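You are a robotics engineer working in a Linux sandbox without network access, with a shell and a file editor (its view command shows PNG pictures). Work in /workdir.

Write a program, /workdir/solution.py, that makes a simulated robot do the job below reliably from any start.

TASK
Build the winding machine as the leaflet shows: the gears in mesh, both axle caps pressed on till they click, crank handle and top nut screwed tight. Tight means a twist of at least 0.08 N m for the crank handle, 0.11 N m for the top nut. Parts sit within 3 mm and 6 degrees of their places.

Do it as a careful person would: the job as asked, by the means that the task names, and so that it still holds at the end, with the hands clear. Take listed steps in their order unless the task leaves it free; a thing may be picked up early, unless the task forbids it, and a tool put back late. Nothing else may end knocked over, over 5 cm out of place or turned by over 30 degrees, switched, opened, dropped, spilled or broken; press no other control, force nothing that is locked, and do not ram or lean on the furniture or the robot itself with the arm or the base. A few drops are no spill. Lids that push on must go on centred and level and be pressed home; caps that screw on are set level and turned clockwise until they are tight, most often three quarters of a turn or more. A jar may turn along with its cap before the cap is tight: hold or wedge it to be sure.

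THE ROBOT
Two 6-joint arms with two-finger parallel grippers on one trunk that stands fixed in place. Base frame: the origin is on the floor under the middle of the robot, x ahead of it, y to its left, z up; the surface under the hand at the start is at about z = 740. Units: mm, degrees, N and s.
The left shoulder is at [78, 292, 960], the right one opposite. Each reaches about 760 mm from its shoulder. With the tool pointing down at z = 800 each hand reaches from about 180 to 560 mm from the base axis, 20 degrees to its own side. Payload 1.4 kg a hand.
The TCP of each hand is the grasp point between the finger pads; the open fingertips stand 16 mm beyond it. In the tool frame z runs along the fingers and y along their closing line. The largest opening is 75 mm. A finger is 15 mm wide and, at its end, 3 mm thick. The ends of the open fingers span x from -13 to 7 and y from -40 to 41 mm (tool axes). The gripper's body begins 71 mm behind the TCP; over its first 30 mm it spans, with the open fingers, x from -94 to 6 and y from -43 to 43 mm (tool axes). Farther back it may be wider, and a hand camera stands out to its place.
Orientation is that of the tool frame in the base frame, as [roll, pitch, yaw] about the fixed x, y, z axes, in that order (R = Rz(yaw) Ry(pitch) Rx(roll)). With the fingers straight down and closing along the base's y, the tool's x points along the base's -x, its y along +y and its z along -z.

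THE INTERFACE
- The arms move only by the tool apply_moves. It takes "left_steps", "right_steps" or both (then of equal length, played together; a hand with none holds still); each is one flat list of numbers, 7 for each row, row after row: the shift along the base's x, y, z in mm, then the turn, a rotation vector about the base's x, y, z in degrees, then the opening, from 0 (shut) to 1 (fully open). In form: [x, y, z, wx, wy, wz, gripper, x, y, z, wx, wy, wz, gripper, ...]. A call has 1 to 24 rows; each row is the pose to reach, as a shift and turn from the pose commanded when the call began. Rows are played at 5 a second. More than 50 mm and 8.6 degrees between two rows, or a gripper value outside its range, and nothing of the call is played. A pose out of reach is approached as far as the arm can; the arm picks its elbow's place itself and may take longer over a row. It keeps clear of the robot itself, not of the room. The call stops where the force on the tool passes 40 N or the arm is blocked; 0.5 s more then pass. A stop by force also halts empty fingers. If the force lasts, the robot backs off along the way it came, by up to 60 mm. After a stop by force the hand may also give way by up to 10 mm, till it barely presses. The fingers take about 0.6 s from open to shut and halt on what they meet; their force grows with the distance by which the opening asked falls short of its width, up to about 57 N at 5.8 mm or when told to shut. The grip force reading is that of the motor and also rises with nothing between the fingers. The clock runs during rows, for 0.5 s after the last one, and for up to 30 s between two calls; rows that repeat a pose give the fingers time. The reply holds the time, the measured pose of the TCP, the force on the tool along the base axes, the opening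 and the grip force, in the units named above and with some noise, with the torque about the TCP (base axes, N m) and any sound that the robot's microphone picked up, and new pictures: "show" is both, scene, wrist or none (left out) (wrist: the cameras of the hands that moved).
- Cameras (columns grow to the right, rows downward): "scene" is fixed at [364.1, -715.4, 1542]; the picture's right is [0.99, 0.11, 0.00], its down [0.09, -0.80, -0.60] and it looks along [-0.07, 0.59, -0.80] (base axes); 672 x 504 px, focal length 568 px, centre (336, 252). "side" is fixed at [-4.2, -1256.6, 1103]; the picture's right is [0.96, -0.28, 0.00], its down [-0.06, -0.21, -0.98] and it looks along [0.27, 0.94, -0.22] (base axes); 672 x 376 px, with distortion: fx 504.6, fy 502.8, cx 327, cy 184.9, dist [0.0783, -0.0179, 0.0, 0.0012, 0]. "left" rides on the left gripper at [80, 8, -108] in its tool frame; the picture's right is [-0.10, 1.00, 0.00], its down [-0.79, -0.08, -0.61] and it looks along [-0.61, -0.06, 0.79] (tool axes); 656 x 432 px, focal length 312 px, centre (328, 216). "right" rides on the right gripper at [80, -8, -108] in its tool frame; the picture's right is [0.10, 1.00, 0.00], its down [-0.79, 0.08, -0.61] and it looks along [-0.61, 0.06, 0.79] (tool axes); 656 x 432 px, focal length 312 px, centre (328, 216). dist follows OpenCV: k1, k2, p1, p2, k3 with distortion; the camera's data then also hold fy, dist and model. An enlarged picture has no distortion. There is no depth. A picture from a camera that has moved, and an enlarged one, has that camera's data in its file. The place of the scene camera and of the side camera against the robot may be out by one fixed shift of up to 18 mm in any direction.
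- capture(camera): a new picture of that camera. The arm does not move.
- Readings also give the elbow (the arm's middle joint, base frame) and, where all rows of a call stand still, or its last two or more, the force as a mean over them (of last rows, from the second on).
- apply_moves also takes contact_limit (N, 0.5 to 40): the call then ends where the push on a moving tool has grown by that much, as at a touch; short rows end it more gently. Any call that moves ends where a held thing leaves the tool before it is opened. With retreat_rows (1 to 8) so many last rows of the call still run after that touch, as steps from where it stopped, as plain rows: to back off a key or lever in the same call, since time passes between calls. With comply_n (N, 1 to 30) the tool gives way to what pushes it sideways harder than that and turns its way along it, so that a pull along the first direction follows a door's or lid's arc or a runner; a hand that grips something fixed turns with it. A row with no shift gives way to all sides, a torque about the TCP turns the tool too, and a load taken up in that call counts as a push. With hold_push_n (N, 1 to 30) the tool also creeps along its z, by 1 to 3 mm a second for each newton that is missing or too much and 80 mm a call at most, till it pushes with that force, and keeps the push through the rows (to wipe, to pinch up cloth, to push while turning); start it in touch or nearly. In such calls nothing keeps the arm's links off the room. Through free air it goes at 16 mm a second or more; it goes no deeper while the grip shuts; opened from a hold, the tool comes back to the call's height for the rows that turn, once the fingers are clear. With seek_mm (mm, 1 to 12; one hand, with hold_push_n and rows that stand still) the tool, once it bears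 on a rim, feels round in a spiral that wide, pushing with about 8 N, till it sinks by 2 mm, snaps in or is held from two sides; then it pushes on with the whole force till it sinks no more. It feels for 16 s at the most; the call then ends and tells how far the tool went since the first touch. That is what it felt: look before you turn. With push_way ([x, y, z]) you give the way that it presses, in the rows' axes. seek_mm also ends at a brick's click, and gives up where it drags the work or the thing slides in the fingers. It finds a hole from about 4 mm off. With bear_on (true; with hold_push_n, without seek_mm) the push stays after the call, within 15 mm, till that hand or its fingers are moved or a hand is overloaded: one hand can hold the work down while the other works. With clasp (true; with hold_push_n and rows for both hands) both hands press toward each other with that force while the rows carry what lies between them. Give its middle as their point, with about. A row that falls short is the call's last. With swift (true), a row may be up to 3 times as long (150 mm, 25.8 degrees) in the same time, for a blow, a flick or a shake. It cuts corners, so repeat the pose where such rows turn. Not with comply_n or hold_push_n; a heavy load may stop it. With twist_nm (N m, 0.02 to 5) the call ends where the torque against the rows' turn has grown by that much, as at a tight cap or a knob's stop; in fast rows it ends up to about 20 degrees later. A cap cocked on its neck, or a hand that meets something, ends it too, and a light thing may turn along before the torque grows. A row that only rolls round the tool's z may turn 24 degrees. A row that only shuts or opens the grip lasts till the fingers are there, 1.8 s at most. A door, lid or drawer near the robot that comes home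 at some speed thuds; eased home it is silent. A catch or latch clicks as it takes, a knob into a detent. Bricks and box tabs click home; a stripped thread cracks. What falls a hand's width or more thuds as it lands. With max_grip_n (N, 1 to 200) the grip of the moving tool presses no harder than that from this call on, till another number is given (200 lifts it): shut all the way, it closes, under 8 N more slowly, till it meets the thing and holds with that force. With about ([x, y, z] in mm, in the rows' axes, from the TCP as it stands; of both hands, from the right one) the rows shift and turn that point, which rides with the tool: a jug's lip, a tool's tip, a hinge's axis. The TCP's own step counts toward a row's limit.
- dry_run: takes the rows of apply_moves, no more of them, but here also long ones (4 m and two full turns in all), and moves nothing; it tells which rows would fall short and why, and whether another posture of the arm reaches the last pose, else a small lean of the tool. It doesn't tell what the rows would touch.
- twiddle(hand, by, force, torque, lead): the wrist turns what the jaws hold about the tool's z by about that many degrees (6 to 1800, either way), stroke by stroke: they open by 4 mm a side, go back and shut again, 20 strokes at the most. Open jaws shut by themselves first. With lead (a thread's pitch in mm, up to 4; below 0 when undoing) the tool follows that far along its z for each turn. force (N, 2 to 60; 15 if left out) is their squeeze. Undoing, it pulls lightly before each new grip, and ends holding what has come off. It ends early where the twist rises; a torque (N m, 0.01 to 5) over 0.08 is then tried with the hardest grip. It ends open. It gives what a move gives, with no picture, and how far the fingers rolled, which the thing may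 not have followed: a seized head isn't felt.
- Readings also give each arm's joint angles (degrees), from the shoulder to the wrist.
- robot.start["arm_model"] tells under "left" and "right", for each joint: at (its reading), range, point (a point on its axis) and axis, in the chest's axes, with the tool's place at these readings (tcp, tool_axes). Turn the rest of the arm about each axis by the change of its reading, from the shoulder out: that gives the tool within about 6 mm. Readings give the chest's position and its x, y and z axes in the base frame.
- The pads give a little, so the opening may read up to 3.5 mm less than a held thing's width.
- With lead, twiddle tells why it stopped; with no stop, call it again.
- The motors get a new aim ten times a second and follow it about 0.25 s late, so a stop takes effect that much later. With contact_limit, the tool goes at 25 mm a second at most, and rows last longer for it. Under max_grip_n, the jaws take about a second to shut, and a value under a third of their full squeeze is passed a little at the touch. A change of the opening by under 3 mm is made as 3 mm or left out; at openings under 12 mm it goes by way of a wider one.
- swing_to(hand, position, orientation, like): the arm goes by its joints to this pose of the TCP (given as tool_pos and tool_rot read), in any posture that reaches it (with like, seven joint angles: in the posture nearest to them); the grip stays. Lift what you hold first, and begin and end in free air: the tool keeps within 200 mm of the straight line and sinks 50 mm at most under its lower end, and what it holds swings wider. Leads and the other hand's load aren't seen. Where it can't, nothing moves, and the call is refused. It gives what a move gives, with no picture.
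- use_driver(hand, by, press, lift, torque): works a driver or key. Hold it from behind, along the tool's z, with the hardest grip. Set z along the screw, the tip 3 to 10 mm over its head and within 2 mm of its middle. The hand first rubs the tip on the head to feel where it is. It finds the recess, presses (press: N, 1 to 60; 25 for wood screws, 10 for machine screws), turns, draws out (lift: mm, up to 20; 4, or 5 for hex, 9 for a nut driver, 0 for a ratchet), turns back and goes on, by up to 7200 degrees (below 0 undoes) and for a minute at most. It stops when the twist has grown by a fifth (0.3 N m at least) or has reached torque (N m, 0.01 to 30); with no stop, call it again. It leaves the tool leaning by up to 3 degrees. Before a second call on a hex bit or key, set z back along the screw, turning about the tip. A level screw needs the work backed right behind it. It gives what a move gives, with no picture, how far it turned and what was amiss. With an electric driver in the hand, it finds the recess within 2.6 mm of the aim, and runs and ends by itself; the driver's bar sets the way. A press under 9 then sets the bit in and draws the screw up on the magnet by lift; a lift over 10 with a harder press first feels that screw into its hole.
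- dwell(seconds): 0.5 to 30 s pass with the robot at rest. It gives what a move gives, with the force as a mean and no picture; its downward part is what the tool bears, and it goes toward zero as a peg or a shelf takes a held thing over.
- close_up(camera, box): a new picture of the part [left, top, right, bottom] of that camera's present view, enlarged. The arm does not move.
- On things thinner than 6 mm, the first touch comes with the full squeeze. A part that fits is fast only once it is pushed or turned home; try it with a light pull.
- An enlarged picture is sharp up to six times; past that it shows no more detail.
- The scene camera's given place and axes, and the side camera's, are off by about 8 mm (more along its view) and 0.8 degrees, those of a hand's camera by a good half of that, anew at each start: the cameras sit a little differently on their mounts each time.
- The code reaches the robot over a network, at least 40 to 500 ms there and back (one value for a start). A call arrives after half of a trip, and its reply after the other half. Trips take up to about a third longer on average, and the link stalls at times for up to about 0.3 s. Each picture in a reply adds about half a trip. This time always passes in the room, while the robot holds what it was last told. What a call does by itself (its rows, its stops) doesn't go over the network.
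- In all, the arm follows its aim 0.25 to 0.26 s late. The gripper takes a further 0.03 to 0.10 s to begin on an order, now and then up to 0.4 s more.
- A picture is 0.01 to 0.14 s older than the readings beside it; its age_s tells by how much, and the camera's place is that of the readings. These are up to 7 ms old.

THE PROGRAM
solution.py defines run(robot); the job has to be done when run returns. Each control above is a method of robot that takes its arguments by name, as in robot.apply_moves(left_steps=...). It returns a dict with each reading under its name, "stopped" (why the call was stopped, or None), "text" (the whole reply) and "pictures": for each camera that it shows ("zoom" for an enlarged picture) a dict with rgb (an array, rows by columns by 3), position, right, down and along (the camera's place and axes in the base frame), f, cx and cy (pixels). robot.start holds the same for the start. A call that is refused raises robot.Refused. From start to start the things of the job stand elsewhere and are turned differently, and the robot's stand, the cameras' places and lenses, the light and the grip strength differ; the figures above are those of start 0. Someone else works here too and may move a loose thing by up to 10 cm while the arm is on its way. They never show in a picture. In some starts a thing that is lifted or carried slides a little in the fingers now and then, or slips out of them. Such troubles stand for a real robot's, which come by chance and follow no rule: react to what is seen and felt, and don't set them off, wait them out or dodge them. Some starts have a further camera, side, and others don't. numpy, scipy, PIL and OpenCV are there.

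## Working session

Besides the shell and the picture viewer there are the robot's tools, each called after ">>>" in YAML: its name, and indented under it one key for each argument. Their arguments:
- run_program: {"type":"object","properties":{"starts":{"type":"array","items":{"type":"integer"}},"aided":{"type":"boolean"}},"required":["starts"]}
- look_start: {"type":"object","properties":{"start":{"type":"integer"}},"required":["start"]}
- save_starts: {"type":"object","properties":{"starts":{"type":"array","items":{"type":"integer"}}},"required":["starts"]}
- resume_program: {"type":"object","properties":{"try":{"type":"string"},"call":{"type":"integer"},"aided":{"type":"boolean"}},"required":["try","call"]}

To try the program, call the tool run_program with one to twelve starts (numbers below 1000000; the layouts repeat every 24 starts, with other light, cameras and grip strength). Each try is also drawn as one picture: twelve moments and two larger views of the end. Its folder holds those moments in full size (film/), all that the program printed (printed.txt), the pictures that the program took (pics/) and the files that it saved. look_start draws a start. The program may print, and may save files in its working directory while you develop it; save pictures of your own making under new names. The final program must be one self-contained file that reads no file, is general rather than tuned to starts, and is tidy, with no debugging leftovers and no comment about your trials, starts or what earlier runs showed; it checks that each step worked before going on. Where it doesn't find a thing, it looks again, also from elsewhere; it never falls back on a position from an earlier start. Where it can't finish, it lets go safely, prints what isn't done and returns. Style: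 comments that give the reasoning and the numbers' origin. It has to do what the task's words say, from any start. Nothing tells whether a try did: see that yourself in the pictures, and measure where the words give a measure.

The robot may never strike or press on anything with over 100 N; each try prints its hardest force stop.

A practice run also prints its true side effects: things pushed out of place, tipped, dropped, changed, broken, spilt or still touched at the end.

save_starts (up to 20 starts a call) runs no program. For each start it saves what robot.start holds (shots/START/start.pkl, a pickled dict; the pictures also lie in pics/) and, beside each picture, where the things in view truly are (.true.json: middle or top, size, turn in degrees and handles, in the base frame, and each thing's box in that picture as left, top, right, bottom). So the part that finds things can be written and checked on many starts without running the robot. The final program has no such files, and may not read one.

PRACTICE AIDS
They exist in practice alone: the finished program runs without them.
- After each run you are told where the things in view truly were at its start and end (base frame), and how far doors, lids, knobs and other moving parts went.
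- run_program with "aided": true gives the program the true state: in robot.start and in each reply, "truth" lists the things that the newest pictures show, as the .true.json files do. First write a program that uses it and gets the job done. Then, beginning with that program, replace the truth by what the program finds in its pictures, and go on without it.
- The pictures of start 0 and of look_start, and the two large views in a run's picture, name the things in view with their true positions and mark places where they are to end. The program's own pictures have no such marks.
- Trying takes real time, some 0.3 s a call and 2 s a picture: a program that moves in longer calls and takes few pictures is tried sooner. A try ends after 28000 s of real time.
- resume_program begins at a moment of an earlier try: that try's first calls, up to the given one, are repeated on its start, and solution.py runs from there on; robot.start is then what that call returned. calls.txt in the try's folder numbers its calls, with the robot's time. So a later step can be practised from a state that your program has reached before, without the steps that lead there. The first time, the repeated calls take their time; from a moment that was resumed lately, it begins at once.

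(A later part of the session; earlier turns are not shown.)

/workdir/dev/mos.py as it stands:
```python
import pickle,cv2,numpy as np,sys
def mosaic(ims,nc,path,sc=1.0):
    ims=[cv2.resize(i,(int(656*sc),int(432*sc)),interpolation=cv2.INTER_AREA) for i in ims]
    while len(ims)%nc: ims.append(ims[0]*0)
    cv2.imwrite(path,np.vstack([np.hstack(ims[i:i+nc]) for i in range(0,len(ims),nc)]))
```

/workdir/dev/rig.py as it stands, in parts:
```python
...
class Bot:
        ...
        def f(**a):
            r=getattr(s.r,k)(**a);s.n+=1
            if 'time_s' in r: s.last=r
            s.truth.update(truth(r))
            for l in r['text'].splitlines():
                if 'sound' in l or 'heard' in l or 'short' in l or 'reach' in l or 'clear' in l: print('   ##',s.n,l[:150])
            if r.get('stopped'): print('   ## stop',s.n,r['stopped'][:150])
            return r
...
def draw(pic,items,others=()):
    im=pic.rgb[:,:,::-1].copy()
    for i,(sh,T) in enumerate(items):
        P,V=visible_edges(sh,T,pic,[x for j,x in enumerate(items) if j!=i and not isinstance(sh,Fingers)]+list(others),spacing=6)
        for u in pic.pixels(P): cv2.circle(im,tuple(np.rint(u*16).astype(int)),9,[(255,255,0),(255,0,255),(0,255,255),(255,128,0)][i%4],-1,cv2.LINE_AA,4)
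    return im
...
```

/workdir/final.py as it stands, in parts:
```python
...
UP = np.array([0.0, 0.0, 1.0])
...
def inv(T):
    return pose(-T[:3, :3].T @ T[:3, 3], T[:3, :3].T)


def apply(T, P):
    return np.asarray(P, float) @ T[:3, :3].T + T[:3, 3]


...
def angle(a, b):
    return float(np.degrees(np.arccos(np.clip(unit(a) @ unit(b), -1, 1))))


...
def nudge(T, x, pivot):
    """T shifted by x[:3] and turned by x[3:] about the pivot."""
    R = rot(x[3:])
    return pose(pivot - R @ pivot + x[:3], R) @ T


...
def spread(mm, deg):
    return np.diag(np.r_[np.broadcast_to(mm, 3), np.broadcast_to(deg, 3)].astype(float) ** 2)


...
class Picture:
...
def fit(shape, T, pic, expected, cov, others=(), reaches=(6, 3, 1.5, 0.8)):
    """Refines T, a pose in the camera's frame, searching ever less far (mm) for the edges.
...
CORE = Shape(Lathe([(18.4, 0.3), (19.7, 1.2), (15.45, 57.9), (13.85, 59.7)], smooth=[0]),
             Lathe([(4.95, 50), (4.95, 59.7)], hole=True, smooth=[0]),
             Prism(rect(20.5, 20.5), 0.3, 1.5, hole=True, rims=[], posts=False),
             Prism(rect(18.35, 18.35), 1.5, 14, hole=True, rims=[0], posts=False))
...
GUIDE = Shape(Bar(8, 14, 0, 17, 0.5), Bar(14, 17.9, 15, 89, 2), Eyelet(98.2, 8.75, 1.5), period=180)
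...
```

```bash
cd /workdir; cat src/j_carry.py src/l_run.py
```

```text
from i_find import *

# ---------------------------------------------------------------- getting a part into the right grasp

LEANS = (0, 10, -10, 20, -15, 30, -20, 40, 25, 35, -30, -40, 45, 50, -50)
ABOVE_ALL = TABLE + 175  # the finished machine stands 158 mm high


class Seat:
    """Where a part goes, and what the hand needs there: room at these rises over it, and at the turns in
    window (steps of YAWS). turned(yaw) is the cost of seating the part at that yaw. A seat on a gear turns
    with that carrier."""

    def __init__(self, place, rises, turned=np.zeros_like, window=(0,), carrier=None):
        self.place, self.rises, self.turned, self.window, self.carrier = place, rises, turned, window, carrier

    def __call__(self):
        return self.place()


@functools.cache
def hand_skin(gap):
    """Points on the hand's surface: 2 mm apart near the fingertips, 10 mm farther back."""
    fine = np.mgrid[-45:9:2, -gap / 2 - 11:gap / 2 + 11:1.5, -20:17:2].reshape(3, -1).T
    coarse = np.mgrid[-100:110:10, -60:61:10, -200:-19:10].reshape(3, -1).T
    return np.vstack([P[(hand_distance(P, gap) < 0.3) & (hand_distance(P, gap) > -depth)]
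                      for P, depth in ((fine, 1.2), (coarse, 10))])


def backed(T, mm):
    return T @ pose([0, 0, -mm])


def levelled(shape, T):
    """A round part's own yaw is free: it is chosen so that one of YAWS closes the fingers level."""
    return T if shape.period or angle(T[:3, 2], UP) < 3 else T @ spin(heading(T[2, :3]))


class Carry(Search):
    wary = False  # set once a step has gone wrong

    def plan(self, part, seat, where):
        """Cost, arm, grasp and width for taking the part from this pose so that the same grasp can seat it."""
        scene, best, limit = self.scene(part), None, np.inf
        turns = seat.turned(wrap(YAWS[None] - YAWS[:, None]))
        for lean in LEANS:
            for rank, grip in enumerate(GRIPS[part.shape]):
                for arm in self.arms.values():
                    take = grasp_options(scene, arm, part.shape, where, grip, lean, TAKING)
                    put = grasp_options(scene, arm, part.shape, seat(), grip, lean, seat.rises)
                    fixed = turns + (lean / 22) ** 2 + 2 * rank
                    limit, n = cheapest(
                        fixed + take.rough[:, None] + 1.5 * put.bound(seat.window),
                        lambda n: fixed.flat[n] + take.cost(n // 36) + 1.5 * put.worst(n % 36, seat.window), limit)
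                    if n is not None:
                        best = arm, inv(where) @ take.Ts[n // 36], grip[1]
        return limit, best

    def pickups(self, arm, part, where, grips, skews=(0,)):
        """Those of these (grasps, width) with which the arm can lift the part from there: cost, grasp, width.
        Fingers that close at a skew turn a lying part until it is square to them."""
        scene, found = self.scene(part), []
        for (G, width), skew in itertools.product(grips, skews):
            Ts, gap = where @ G @ pose(PAD), opening(G[0] @ pose(R=rot([skew, 0, 0])), width)
            Ts[:, :3, :3] = rot([0, 0, skew]) @ Ts[:, :3, :3]
            Ts = scene.lifted(Ts[(Ts[:, 2, 2] < -0.3) & (askew(Ts) < 3)] @ pose(-PAD), gap, 3.5)
            options = Options(scene, arm, Ts, gap, TAKING, 2 * askew(Ts) + 8 * (1 + Ts[:, 2, 2]) + (skew / 15) ** 2)
            found += [(options.cost(i), inv(where) @ Ts[i], width) for i in np.argsort(options.rough)[:40]]
        return sorted((f for f in found if np.isfinite(f[0])), key=lambda f: f[0])

    def any_grasp(self, part):
        """The easiest way to pick the part up in order to put it elsewhere: arm, grasp and width."""
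        shape, tilt, found = part.shape, angle(part.pose[:3, 2], UP), []
        for arm in self.arms.values():
            pickups = functools.partial(self.pickups, arm, part, part.pose)
            if tilt < 45:
                ways = pickups([(G[fits], grip[1]) for grip in GRIPS[shape] for lean in LEANS
                                for G, fits in [grasps(shape, grip, lean)] if fits.any()])
            else:
                skews = (0, 20, -20, 35, -35) if tilt < 135 else (0,)
                ways = pickups(side_grips(shape), skews)
                ways += [(cost + 3, G, width) for cost, G, width in pickups(side_grips(shape, True), skews)]
                ways += pickups([lengthwise(shape)] * (shape in (HANDLE, CORE, CAP, NUT)))
            found += [(cost, arm, G, width) for cost, G, width in ways]
        return min(found, key=lambda f: f[0], default=(0,))[1:]

    def relay(self, part, seat, where):
        """Cost, arm, grasp and width for taking the part so that the other hand can take it over and seat it."""
        best, limit = None, np.inf
        for arm in self.arms.values():
            ways, tried = self.pickups(arm, part, where, side_grips(part.shape)), []
            offers = ways and list(self.receptions(self.other(arm), part, seat))
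            for cost, G, width in ways:
                # Grasps that differ only by a turn about a round part's axis pass it on alike.
                kind = G[2].round(1).tolist() + [round(heading(G[:3, 1])) % 180] * bool(part.shape.period)
                if offers and cost < limit and kind not in tried:
                    tried.append(kind)
                    cost += self.meeting(arm, inv(G), width - 2.5, offers)[0]
                    if cost < limit:
                        limit, best = cost, (arm, G, width)
        return limit, best

    def receptions(self, arm, part, seat):
        """The grasps with which this arm could seat the part, with their costs and widths."""
        scene, turns = self.scene(part), seat.turned(wrap(YAWS[None] - YAWS[:, None]))
        for rank, grip in enumerate(GRIPS[part.shape]):
            for lean in LEANS[:10]:
                put = grasp_options(scene, arm, part.shape, seat(), grip, lean, seat.rises)
                costs = (turns + [put.worst(j, seat.window) for j in range(36)]).min(1) + (lean / 22) ** 2 + 2 * rank
                for G, fits, cost in zip(*grasps(part.shape, grip, lean), costs):
                    if fits and np.isfinite(cost):
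                        yield cost, G, grip[1]

    def midair(self, arm):
        """Tool poses of all kinds in the free space between the two arms."""
        Ts = np.tile(np.eye(4), (20000, 1, 1))
        Ts[:, :3, :3] = Rotation.random(len(Ts), random_state=0).as_matrix()
        Ts[:, :3, 3] = np.random.default_rng(0).uniform([300, -120, 10], [460, 120, 130], (len(Ts), 3)) + ABOVE_ALL * UP
        return Ts[(leeway(arm.solve(Ts)) > 12) & (Ts[:, 1, 2] * SIDE[arm.hand] < 0.1)]

    def meeting(self, giver, local, gap, offers):
        """Cost, the giver's pose, and the other hand's grasp and width for passing on a part held like this."""
        taker, scene = self.other(giver), self.scene()
        skin, ranked = apply(inv(local), hand_skin(round(gap) + 2)), []
        for cost, G, width in offers:
            P = apply(inv(G), skin)
            room = min(hand_distance(P, width).min(), hand_distance(P + [0, 0, 15], width + OPEN).min())
            if room > 0.5:
                ranked.append((cost + (max(6 - room, 0) / 1.2) ** 2, G, width))
        Ts, best, limit = self.midair(giver), None, np.inf
        gives = Options(scene, giver, Ts, 75, (-30,))
        for cost, G, width in sorted(ranked, key=lambda r: r[0])[:24]:
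            near, far = (Options(scene, taker, backed(Ts @ local @ G, mm), 75, (-30,)) for mm in (0, 100))

            def total(i):
                # Of the skeletons, the forearms and wrists must keep apart; the hands were tested above.
                a, b = (skeleton(arm.hand, arm.solve(T)) for arm, T in ((giver, Ts[i]), (taker, near.Ts[i])))
                room = min(np.linalg.norm(p[:8, None] - q, axis=2).min() for p, q in ((a, b), (b, a)))
                return cost + gives.cost(i) + near.cost(i) + far.cost(i) if room > 125 else np.inf

            limit, i = cheapest(cost + gives.rough + near.rough + far.rough, total, limit)
            if i is not None:
                best = Ts[i], G, width
        return limit, best

    def hand_over(self, giver, T, G, width):
        part, taker = giver.held, self.other(giver)
        self.go(giver, T)
        self.see(giver, part, SLID)
        taker.grip(width + OPEN + 6)
        self.go(taker, backed(part.pose @ G, 100))
        for mm in (40, 16, 0, 0):
            if mm or np.linalg.norm(gap6(part.pose @ G, taker.pose, PAD)[:3]) > 1.2:
                taker.line(backed(part.pose @ G, mm), 5 + mm / 3, PAD)
                self.see(taker, part, SLID)
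        self.clasp(taker, part, width)
        giver.grip(giver.gap + OPEN + 6)
        giver.held = None
        giver.line(backed(giver.pose, 25), 8, free=False)
        taker.line(backed(taker.pose, 70), 20)
        self.see(taker, part, SLID)
        self.park(giver)

    def resting(self, arm):
        """Tool poses that put the held part on a free, level spot toward the middle, the best first;
        upright if it can stand and the grasp allows."""
        part, scene, gap = arm.held, self.scene(), min(arm.gap + OPEN, 75)
        spots = np.mgrid[-160:121:20, -440:441:20, 0:1].reshape(3, -1).T + self.base.pose[:3, 3]
        ring = np.array([rot([0, 0, a])[:, 0] for a in range(0, 360, 30)])
        ground = scene.ground(spots[:, None] + ring * (part.shape.radius + 8))
        spots[:, 2] = ground[:, 0]
        room = np.linalg.norm(spots[:, None, :2] - scene.points[::4, :2], axis=2).min(1) - part.shape.radius
        reach = np.hypot(spots[:, 0] - 60, np.abs(spots[:, 1]) + 300)
        costs = (np.maximum(reach - 420, 0) / 50) ** 2 + (np.maximum(60 - room, 0) / 15) ** 2
        costs += (np.maximum(330 - spots[:, 0], 0) / 30) ** 2
        # The table is sure to reach as near to the robot as the boards and the base do, but little farther.
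        front = min(apply(t.pose, t.shape.corners)[:, 0].min() for t in self.things.values() if t.shape in SLABS)
        costs[spots[:, 0] - part.shape.radius < front - 10] = np.inf
        # A part that slips when it is picked up again may roll, so it is kept off that edge.
        costs += (np.maximum(front + 90 - spots[:, 0], 0) / 15) ** 2
        costs[(np.ptp(ground, axis=1) > 0) | (ground[:, 0] > TABLE + 10) | (room < 15)] = np.inf
        chosen, axis, level = [], part.local[:3, 2], tool([0, 0, 0])[:3, :3]
        for i in np.argsort(costs)[:300]:
            if len(chosen) < 16 and np.linalg.norm(spots[chosen] - spots[i], axis=1).min(initial=99) > 45:
                chosen.append(i)
        across = unit(UP - axis * axis[2])
        # A handle that is held by its top is put on its tip, at a slant, and topples from there.
        downs = [-axis] * (part.shape is not HANDLE) + [across] * (part.shape in HOLDS)
        for down in downs + [axis] * (part.shape is not HANDLE) + [unit(across - axis * k) for k in (0.6, 1, 2)]:
            R = tip_onto(level @ down, -UP) @ level
            P = apply(pose(R=R) @ part.local, part.shape.corners)
            rest = pose(-np.r_[P.mean(0)[:2], P[:, 2].min()], R)
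            Ts = np.array([pose(spots[i]) @ spin(yaw) @ rest for i in chosen for yaw in YAWS[::3]])
            Ts = scene.lifted(Ts, gap, 8)
            options = Options(scene, arm, Ts, gap, (0, 40), np.repeat(costs[chosen], 12))
            found = sorted((options.cost(i), i) for i in np.argsort(options.rough)[:40])
            if np.isfinite(found[0][0]):
                return [Ts[i] for cost, i in found if np.isfinite(cost)]
        raise Trouble(f"there is no free spot for the {part.name}")

    def set_down(self, arm, seat):
        """Puts the held part down where it will be easiest to take it on to its seat."""
        part, costs, spots = arm.held, [], self.resting(arm)
        for T in spots[:24]:
            where = levelled(part.shape, T @ part.local)
            upright = angle(where[:3, 2], UP) < 45
            costs.append((self.plan if upright else self.relay)(part, seat, where)[0])
            if min(costs) < 10 + len(costs):
                break
        T = spots[np.argmin(costs)]
        print('spots', np.round(costs, 1), T[:3, 3])
        self.go(arm, raised(T, 40))
        self.see(arm, part, SLID)
        T = min(self.resting(arm), key=lambda S: np.linalg.norm(gap6(S, T)))
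        self.go(arm, raised(T, 25))
        arm.line(arm.dipped(T, -5, PAD), about=PAD)
        arm.dip(gap6(arm.pose, T, PAD)[2] + 1.5, PAD)
        self.let_go(arm, None)
        arm.rise(60)

    def obtain(self, part, seat):
        """Gets the part into a grasp that can seat it. One that lies or stands on its head is passed from
        hand to hand; one that no single grasp serves is first moved to an easier spot."""
        for _ in range(6):
            if part.parent is None:
                self.find(part)
                part.local = levelled(part.shape, part.local)
            direct = self.plan(part, seat, part.pose)[1]
            relay = not direct and angle(part.pose[:3, 2], UP) > 45 and self.relay(part, seat, part.pose)[1]
            plan = direct or relay or self.any_grasp(part)
            if not plan:
                raise Trouble(f"no hand can take the {part.name}")
            arm = plan[0]
            if not self.take(arm, part, *plan[1:]):
                continue
            if direct:
                return arm
            meeting = relay and self.meeting(arm, part.local, arm.gap, self.receptions(self.other(arm), part, seat))[1]
            if meeting:
                self.hand_over(arm, *meeting)
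                return self.other(arm)
            self.set_down(arm, seat)
        raise Trouble(f"no grasp suits the {part.name}")

    def bring(self, arm, seat, height):
        """Takes the held part to this height over its seat, checking from above that the base is still there."""
        for again in (False, True):
            Ts = np.array([seat() @ spin(yaw) @ inv(arm.held.local) for yaw in YAWS])
            T = Options(self.scene(), arm, Ts, arm.gap + OPEN, seat.rises).best(seat.window, seat.turned(wrap(YAWS)))[1]
            if T is None:
                break
            heights = [z for z in np.arange(height, ABOVE_ALL - seat()[2, 3], 10)
                       if leeway(arm.solve(raised(T, z))) > 8]
            self.go(arm, raised(T, max(heights, default=height)))
            self.see(arm, arm.held, SLID)
            # A camera that leans far sees little of the base, and mistakes distance for a sideways shift.
            if self.carrier or self.wary or arm.held.shape is GUIDE or angle(T[:3, 2], -UP) > 28:
                self.watch(arm, apply(seat(), [0, 0, height - 20]))
            eye = self.other(arm) if self.other(arm).watching else arm
            # From up there the base may be out of the picture; the second time, the other hand has just found it.
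            if self.look(eye, self.base, SHOVED) or again:
                if heights:
                    self.go(arm, raised(self.fitted(arm, seat(), 0, T), height))
                return T
            self.find_slab(self.other(arm), self.base, *self.base.pose[:2, 3])
            self.park(self.other(arm))
        raise Trouble(f"the {arm.held.name} can't be brought to its place in this grasp")
from k_job import *

# ---------------------------------------------------------------- the whole job, and what to do when a step fails


class Job(Steps):
    def __init__(self, robot):
        super().__init__(robot)
        self.fast, self.turned, self.tight_strokes, self.origin = set(), collections.Counter(), 0, None
        # What may end a step and is worth another attempt; a degenerate fit makes the filter's algebra fail.
        self.mishaps = Trouble, robot.Refused, np.linalg.LinAlgError
        spindle, idler, large = (self.things[name + " gear"] for name in ("spindle", "idler", "large"))
        screwing = dict(window=(0, -2, -4))
        # In the leaflet's order: part, seat, how it is put there, and how it is made fast.
        self.steps = [
            ("spindle gear", Seat(self.on_base(TALL_X, WASHER), (5, 40, 80, 145)), self.put_spindle, None),
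            ("idler gear", self.meshing(IDLER, IDLER_X, spindle), self.put_gear, None),
            ("large gear", self.meshing(LARGE, LARGE_X, idler), self.put_gear, None),
            ("first cap", Seat(self.on_base(IDLER_X, DECK + 24.5), (0, 15, 35)), self.put_cap, self.fasten_cap),
            ("second cap", Seat(self.on_base(LARGE_X, DECK + 24.5), (0, 15, 35)), self.put_cap, self.fasten_cap),
            ("yarn plate", Seat(self.on_spindle(40.3), (6, 40, 105), quarters, carrier=spindle), self.put_plate, None),
            ("winding core", Seat(self.on_spindle(56.3), (0, 40, 88), window=(-5, -2, 0, 2, 5), carrier=spindle),
             self.put_core, None),
            ("top nut", Seat(self.on_base(TALL_X, DECK + 118), (5, 20, 40), **screwing),
             self.put_nut, self.tighten_nut),
            ("crank handle", Seat(lambda: pose(apply(large.pose, [CRANK, 0, 2]), self.base.pose[:3, :3]), (4, 20, 40),
                                  carrier=large, **screwing), self.put_handle, self.tighten_handle),
            ("yarn guide", Seat(self.on_base(SOCKET_X, DECK - 15), (7, 20, 35),
                                lambda yaw: np.where(yaw % 180, np.inf, 0)), self.put_guide, None)]

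    def holder(self):
        return next((arm for arm in self.arms.values() if arm.held), None)

    def lift_off(self, arm, seat):
        """A held part that is fast or jammed on its axle is left there, a loose one lifted off."""
        try:
            if self.engaged(arm.held) <= 0 or self.lifts(arm):
                return self.lift(arm, self.engaged(arm.held) + 30)
        except Stopped:
            if self.engaged(arm.held) <= 0:
                raise
        self.leave(arm, seat, self.engaged(arm.held) + 30)

    def free_hands(self, seat):
        """Gets both hands out of whatever they touch."""
        for arm in self.arms.values():
            part, arm.watching = arm.held, False
            arm.sync()
            if part and part.parent is not arm:
                arm.held = None
            elif part and arm.gap < 8:
                part.hand_to(None, spread(0, 0))
                arm.held, part.known = None, False
        for arm in sorted(self.arms.values(), key=lambda a: a.held is not None):
            if arm.held:
                self.lift_off(arm, seat)
                continue
            arm.grip(min(max(arm.gap, 30) + OPEN, 75))
            if arm.pose[2, 2] > -0.5:
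                arm.line(backed(arm.pose, 12), 6, free=False)
            self.lift(arm, np.clip(ABOVE_ALL - arm.pose[2, 3], 10, 80))

    def recover(self, part, seat, regrip):
        self.free_hands(seat)
        holder = self.holder()
        if holder and not any(self.look(holder, part, doubt) for doubt in (SLID, 9 * SLID)):
            regrip = True
        arm = self.other(holder) if holder else self.arms["left" if self.base.mid[1] > 0 else "right"]
        self.find_slab(arm, self.base, *self.base.pose[:2, 3])
        if holder:
            self.park(arm)
            if regrip:
                self.set_down(holder, seat)
                self.calibrate(holder)
        elif part.parent is self.base or not part.known:
            last = part.pose
            if not self.at_seat(arm, part, seat):
                part.put(last, spread(1, 1))
                part.known = False
                self.fast.discard(part)

    def at_seat(self, arm, part, seat):
        """Looks whether a part that has left the hand is on its axle; the handle, anywhere round the large gear."""
        gear, point = self.things["large gear"], apply(seat(), [0, 0, max(seat.rises) / 2])
        past = [t for t in self.things.values() if t.parent is self.base and t is not part]
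        for eye in arm, self.other(arm):
            self.park(self.other(eye))
            if not self.view(eye, point, 300, -40 * SIDE[eye.hand], 25, past) or not self.look(eye, self.base, SHOVED):
                continue
            if part.shape is HANDLE:
                places = [gear.pose @ spin(yaw) @ pose([CRANK, 0, 4]) for yaw in range(0, 360, 6)]
            else:
                places = [raised(seat(), z) for z in range(0, max(seat.rises) - 10, 4)]
            pic, score = self.pick(eye, part, places, spread(1.5, (1.5, 1.5, max(part.shape.period / 3, 1))))
            if score > 0.52 and self.measure(eye, pic, part):
                if part.shape is HANDLE:
                    gear.local = gear.local @ spin(heading(self.offset(part, gear.pose)))
                self.height(eye, part, seat, heading((inv(seat()) @ part.pose)[:3, 0]), self.offset(part, seat())[2])
                return True
        return False

    def prepare(self):
        for _ in range(3):
            try:
                self.survey()
                self.origin = self.base.mid
                return
            except self.mishaps as trouble:
                print(f"While looking round: {trouble}.")
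                self.free_hands(None)
        raise Trouble("the table could not be surveyed")

    def build(self, name, seat, put, fasten):
        part, self.carrier, self.last_grasp = self.things[name], seat.carrier, None
        for arm in self.arms.values():
            arm.failed = []

        def placed():
            return part.parent is self.base and (fasten or self.offset(part, seat())[2] < HOME)

        for attempt in range(10):
            try:
                self.wary = attempt > 0
                if attempt:
                    self.recover(part, seat, attempt % 2 == 0)
                if seat.carrier and not placed() and not self.holder():
                    self.see_gear(seat.carrier)
                if not placed():
                    put(self.holder() or self.obtain(part, seat), seat)
                if fasten and part not in self.fast:
                    fasten(part, seat)
                if placed() and (not fasten or part in self.fast):
                    return
                print(f"The {name} is not home yet.")
            except self.mishaps as trouble:
                print(f"At the {name}: {trouble}.")
            if self.last_grasp:
                self.last_grasp[0].failed.append(self.last_grasp[1])
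                self.last_grasp = None
        raise Trouble(f"the {name} could not be fitted")

    def retire(self, seat):
        """Leaves both hands empty and clear. With a seat, the step there was broken off."""
        if seat:
            with contextlib.suppress(*self.mishaps):
                self.free_hands(seat)
        for arm in self.arms.values():
            for _ in range(3):
                with contextlib.suppress(*self.mishaps):
                    if arm.held:
                        self.set_down(arm, seat)
                    self.park(arm)
                    break


def run(robot):
    job = Job(robot)
    left = list(job.steps)
    try:
        job.prepare()
        while left:
            job.build(*left[0])
            left.pop(0)
    except job.mishaps as trouble:
        print(f"Giving up, since {trouble}. Not done: {', '.join(step[0] for step in left)}.")
    job.retire(left[0][1] if left else None)
    if not left:
        print("The winding machine is built.")
```

```bash
cd /workdir; cat > /tmp/a2.py <<'E'
import sys;sys.path.insert(0,'/workdir/dev')
from rig import *
from mos import mosaic
L=pickle.load(open('/workdir/runs/059_start116/log.pkl','rb'))
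ims=[]
for e in L:
    if e['name']=='winding core' and e['n'] in (70,411,415,438,458,586):
        pic=Picture(dict(rgb=cv2.imdecode(e['jpg'],1),f=e['f'],cx=e['c'][0]+.5,cy=e['c'][1]+.5))
        T0=e['T0'];S=spread(8,3);rng=np.random.default_rng(0);mid=apply(T0,CORE.mid)
        others=[(GUIDE,inv(e['cam'])@e['all']['yarn guide'])]
        fits=[fit(CORE,nudge(T0,np.r_[rng.normal(size=3)*5,0,0,0],mid),pic,T0,S,others,(7,4,2.5,1.5,.8,.5)) for _ in range(30)]
        T,sc,C,n=max(fits,key=lambda f:f[1])
        W=e['cam']@T
        print(e['n'],round(sc,2),n,'W',W[:3,3],'tilt',round(angle(W[:3,2],UP),1),'prior',(e['cam']@T0)[:3,3],'cam',e['cam'][:3,3],np.sort([f[1] for f in fits])[::-3])
        ims.append(draw(pic,[(CORE,T)],others))
mosaic(ims,3,'/workdir/v/m.jpg',.72)
E
python3 /tmp/a2.py; python3 - <<'E'
import pickle,glob
import sys;sys.path.insert(0,'/workdir/dev')
print(open('/workdir/runs/059_start116/log.txt').read().split('=====')[0][-6000:])
E
```

```text
   3 l fingers  f312 sc 0.91 d [-0.4  1.4  1.5  0.1  0.2 -0.6] 0.0s
   6 r fingers  f312 sc 0.94 d [-2.9 -5.1 -0.9  0.2 -0.1  0.3] 0.0s
rect base 0.5688074 [ 460. -136.] 72.0
rect base 0.6679622 [ 448. -152.] 64.0
flips [(0.38, 0.26), (0.79, 0.83)]
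   11 r base     f523 sc 0.83 d [-0.1  0.1  1.4  1.   0.1  0.1] 0.6s
   13 r base     f545 sc 0.82 d [ 2.6 -3.2  0.6  1.   0.1  0.2] 0.3s
   15 r base     f570 sc 0.82 d [-1.6  0.4  0.3 -0.  -0.2  0.1] 0.1s
   17 r base     f545 sc 0.84 d [ 0.4 -0.5  0.7  0.   0.1 -0. ] 0.2s
   19 r base     f546 sc 0.84 d [-0.2 -0.9 -0.3  0.1 -0.1  0.1] 0.2s
rect right board 0.49218443 [ 456. -440.] 92.0
flips [(0.37, 0.72), (0.59, 0.72)]
   22 r ht board f571 sc 0.73 d [ 0.1 -0.2  0.2  0.1 -0.1 -0.1] 0.2s
   25 l base     f520 sc 0.79 d [-4.8 11.1  0.1 -1.8  0.9 -2.8] 0.7s
   27 l base     f549 sc 0.77 d [-1.2  1.5 -2.   0.1 -0.2 -0.3] 0.2s
   29 l base     f635 sc 0.80 d [-2.7 -1.1  0.8  0.2 -0.2 -0. ] 0.1s
   31 l base     f569 sc 0.78 d [ 0.5 -2.4 -2.4  0.3  0.1 -0. ] 0.2s
rect left board 0.66890156 [424. 224.] 80.0
flips [(0.41, 0.66), (0.34, 0.68)]
   34 l ft board f514 sc 0.66 d [ 0.1 -3.   1.8  0.5  0.2  0.2] 0.1s
tries [('op nut', 90, 0.33, 127, np.float64(0.75)), ('op nut', 20, 0.72, 116, np.float64(0.67)), ('op nut', 0, 0.71, 114, np.float64(0.68)), ('op nut', 180, 0.43, 174, np.float64(0.53))]
   45 l top nut  f1870 sc 0.72 d [-0.4 -3.1  1.3 20.   4.6  4. ] 0.1s
tries [('e gear', 0, 0.16, 659, np.float64(0.65))]
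tries [(' guide', 0, 0.23, 215, np.float64(0.54))]
tries [('st cap', 180, 0.6, 102, np.float64(0.52)), ('st cap', 0, 0.85, 99, np.float64(0.9)), ('st cap', 90, 0.38, 92, np.float64(0.86)), ('st cap', 22, 0.85, 99, np.float64(0.81))]
   55 r irst cap f1870 sc 0.85 d [ 0.3 -0.6 -0.6  0.8 -0.6 -0.6] 0.1s
tries [('e gear', 0, 0.85, 654, np.float64(0.88))]
   56 r rge gear f1868 sc 0.85 d [ 0.4 -0.8  0.7  0.5  2.2 -3.6] 1.2s
insert [0.02 0.02 0.24]
tries [('handle', 96, 0.83, 145, np.float64(0.96)), ('handle', 84, 0.46, 126, np.float64(0.86)), ('handle', 0, 0.5, 132, np.float64(0.82))]
   57 r k handle f1870 sc 0.83 d [ 0.2 -1.5  0.5 -7.9 -0.9  1.6] 0.1s
tries [('e gear', 0, 0.82, 537, np.float64(0.89)), ('g core', 0, 0.29, 294, np.float64(0.87)), ('g core', 12, 0.29, 296, np.float64(0.82)), ('e gear', 12, 0.82, 538, np.float64(0.82)), ('e gear', 100, 0.27, 333, np.float64(0.75)), ('g core', 94, 0.24, 267, np.float64(0.76))]
   58 r dle gear f1825 sc 0.82 d [ 1.2 -0.2 -1.6  0.2  3.1 -4.8] 0.8s
tries [('r gear', 10, 0.86, 537, np.float64(0.86)), ('r gear', 0, 0.86, 538, np.float64(0.84)), ('r gear', 180, 0.54, 351, np.float64(0.48)), ('g core', 180, 0.33, 256, np.float64(0.83)), ('e gear', 12, 0.24, 559, np.float64(0.8)), ('g core', 12, 0.2, 315, np.float64(0.76))]
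   59 r ler gear f1748 sc 0.86 d [ 0.1  0.3  1.4  0.9 -4.7  7.1] 0.5s
tries [('st cap', 180, 0.58, 99, np.float64(0.89)), ('st cap', 90, 0.49, 77, np.float64(0.85)), ('st cap', 0, 0.88, 82, np.float64(0.9)), ('st cap', 22, 0.88, 81, np.float64(0.8))]
   62 r cond cap f1870 sc 0.88 d [ 0.2 -0.6  1.1  0.8 -0.1 -0.3] 0.1s
tries [('e gear', 12, 0.24, 437, np.float64(0.73)), ('g core', 180, 0.32, 262, np.float64(0.69)), ('g core', 12, 0.49, 246, np.float64(0.67)), ('e gear', 0, 0.25, 415, np.float64(0.67)), ('g core', 0, 0.49, 246, np.float64(0.53)), ('e gear', 100, 0.22, 383, np.float64(0.65))]
   70 l ing core f1577 sc 0.49 d [ 6.9  3.   0.4 -8.2  6.6  6.1] 0.3s
tries [(' guide', 0, 0.82, 280, np.float64(0.82)), (' guide', 90, 0.34, 245, np.float64(0.66)), ('e gear', 100, 0.2, 380, np.float64(0.64)), ('e gear', 0, 0.17, 557, np.float64(0.62)), ('g core', 94, 0.32, 258, np.float64(0.62)), ('g core', 0, 0.28, 294, np.float64(0.6))]
   75 l rn guide f1479 sc 0.82 d [-5.7 -2.2 -1.   0.2 -5.8  6.5] 0.6s
tries [(' plate', 0, 0.7, 300, np.float64(0.72)), ('e gear', 100, 0.18, 312, np.float64(0.74)), ('g core', 94, 0.22, 256, np.float64(0.7)), ('r gear', 10, 0.16, 349, np.float64(0.61)), ('r gear', 180, 0.15, 231, np.float64(0.56))]
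   78 l rn plate f1870 sc 0.70 d [  3.6  -1.7   4.    5.2 -10.6   1.1] 1.0s
 78 find yarn plate -> 
== checkpoint 78  t=153 real=237 cpu=41
CMP base -1,-3,-0 t0/0 y0 | t board -1,-3,-0 t0/0 y0 | t board 0,1,-1 t0/0 y179 | le gear -0,-7,1 t1/0 y-0 | er gear -1,-7,-0 t9/9 y-0 | ge gear 0,-7,-1 t1/0 y0 | rst cap -0,-7,-0 t1/0 | ond cap -4,-5,-1 t1/0 | n plate -2,1,-2 t7/7 y-0 | ng core 0,-3,2 t0/0 | top nut 2,-0,1 t1/0 |  handle -3,-9,2 t88/88 | n guide 3,0,-1 t0/0 y-1 | leaflet [-101.   -5.]
Traceback (most recent call last):
  File "/tmp/a2.py", line 10, in <module>
    others=[(GUIDE,inv(e['cam'])@e['all']['yarn guide'])]
                                 ~~~~~~~~^^^^^^^^^^^^^^
KeyError: 'yarn guide'
```

View /workdir/v/m.jpg

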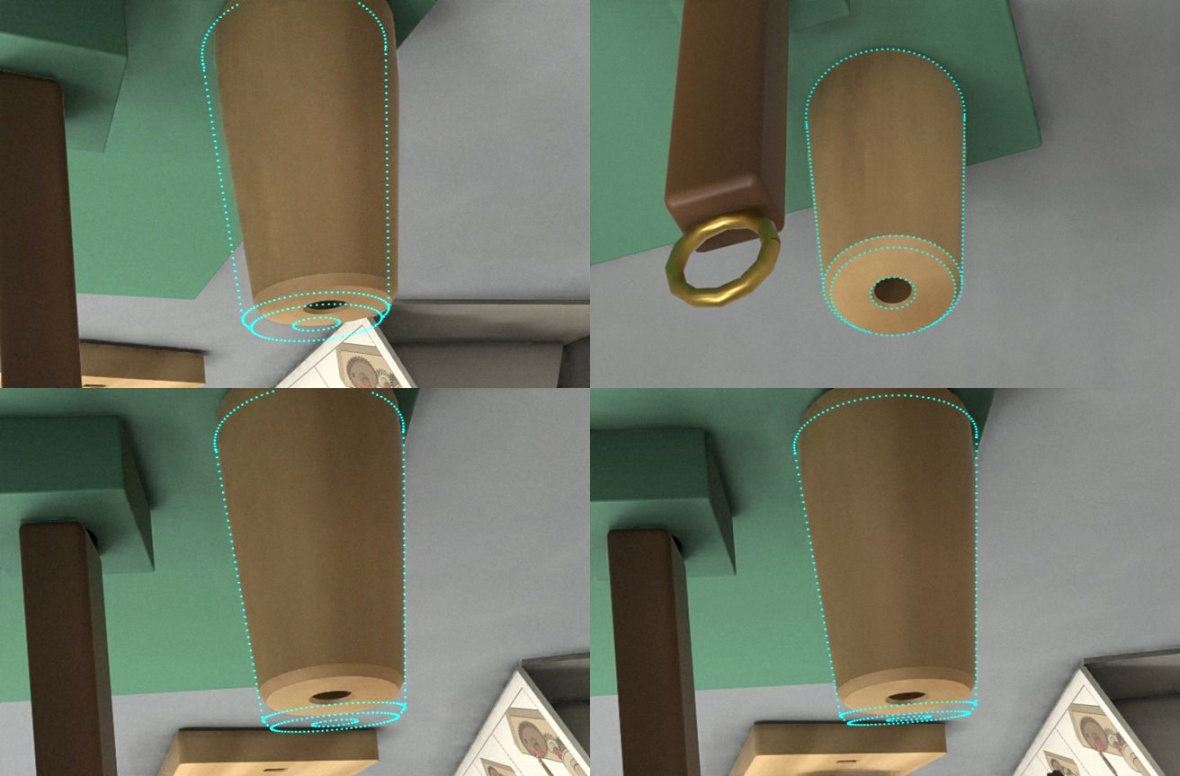

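```bash
cd /workdir; sed -i "s/others=\[(GUIDE,inv(e\['cam'\])@e\['all'\]\['yarn guide'\])\]/others=[(GUIDE,inv(e['cam'])@e['all']['yarn guide'])] if 'yarn guide' in e['all'] else []/" /tmp/a2.py; python3 /tmp/a2.py
```

```text
70 0.49 246 W [551.94 269.82 748.99] tilt 0.3 prior [540.88 266.58 746.17] cam [ 246.91  288.4  1033.43] [0.49 0.48 0.32 0.3  0.29 0.26 0.26 0.25 0.25 0.21]
411 0.6 263 W [551.18 274.5  744.86] tilt 0.6 prior [554.94 267.99 747.79] cam [384.02 344.52 989.14] [0.6  0.6  0.6  0.23 0.22 0.19 0.15 0.09 0.09 0.08]
415 0.65 232 W [553.02 274.85 741.92] tilt 0.5 prior [550.46 274.78 745.8 ] cam [534.9  418.93 844.77] [0.65 0.65 0.65 0.4  0.39 0.33 0.31 0.24 0.16 0.14]
438 0.6 232 W [551.33 269.81 742.83] tilt 0.9 prior [549.95 274.83 745.58] cam [516.03 133.03 842.04] [0.6  0.59 0.58 0.4  0.4  0.36 0.29 0.27 0.21 0.1 ]
458 0.6 231 W [552.65 275.44 742.2 ] tilt 0.4 prior [550.35 274.96 745.62] cam [508.39 412.21 846.23] [0.6  0.6  0.59 0.39 0.38 0.38 0.32 0.31 0.13 0.12]
586 0.66 232 W [553.05 274.17 742.29] tilt 0.4 prior [550.92 275.02 746.12] cam [560.65 418.24 844.84] [0.66 0.66 0.66 0.42 0.41 0.37 0.33 0.32 0.24 0.21]
```

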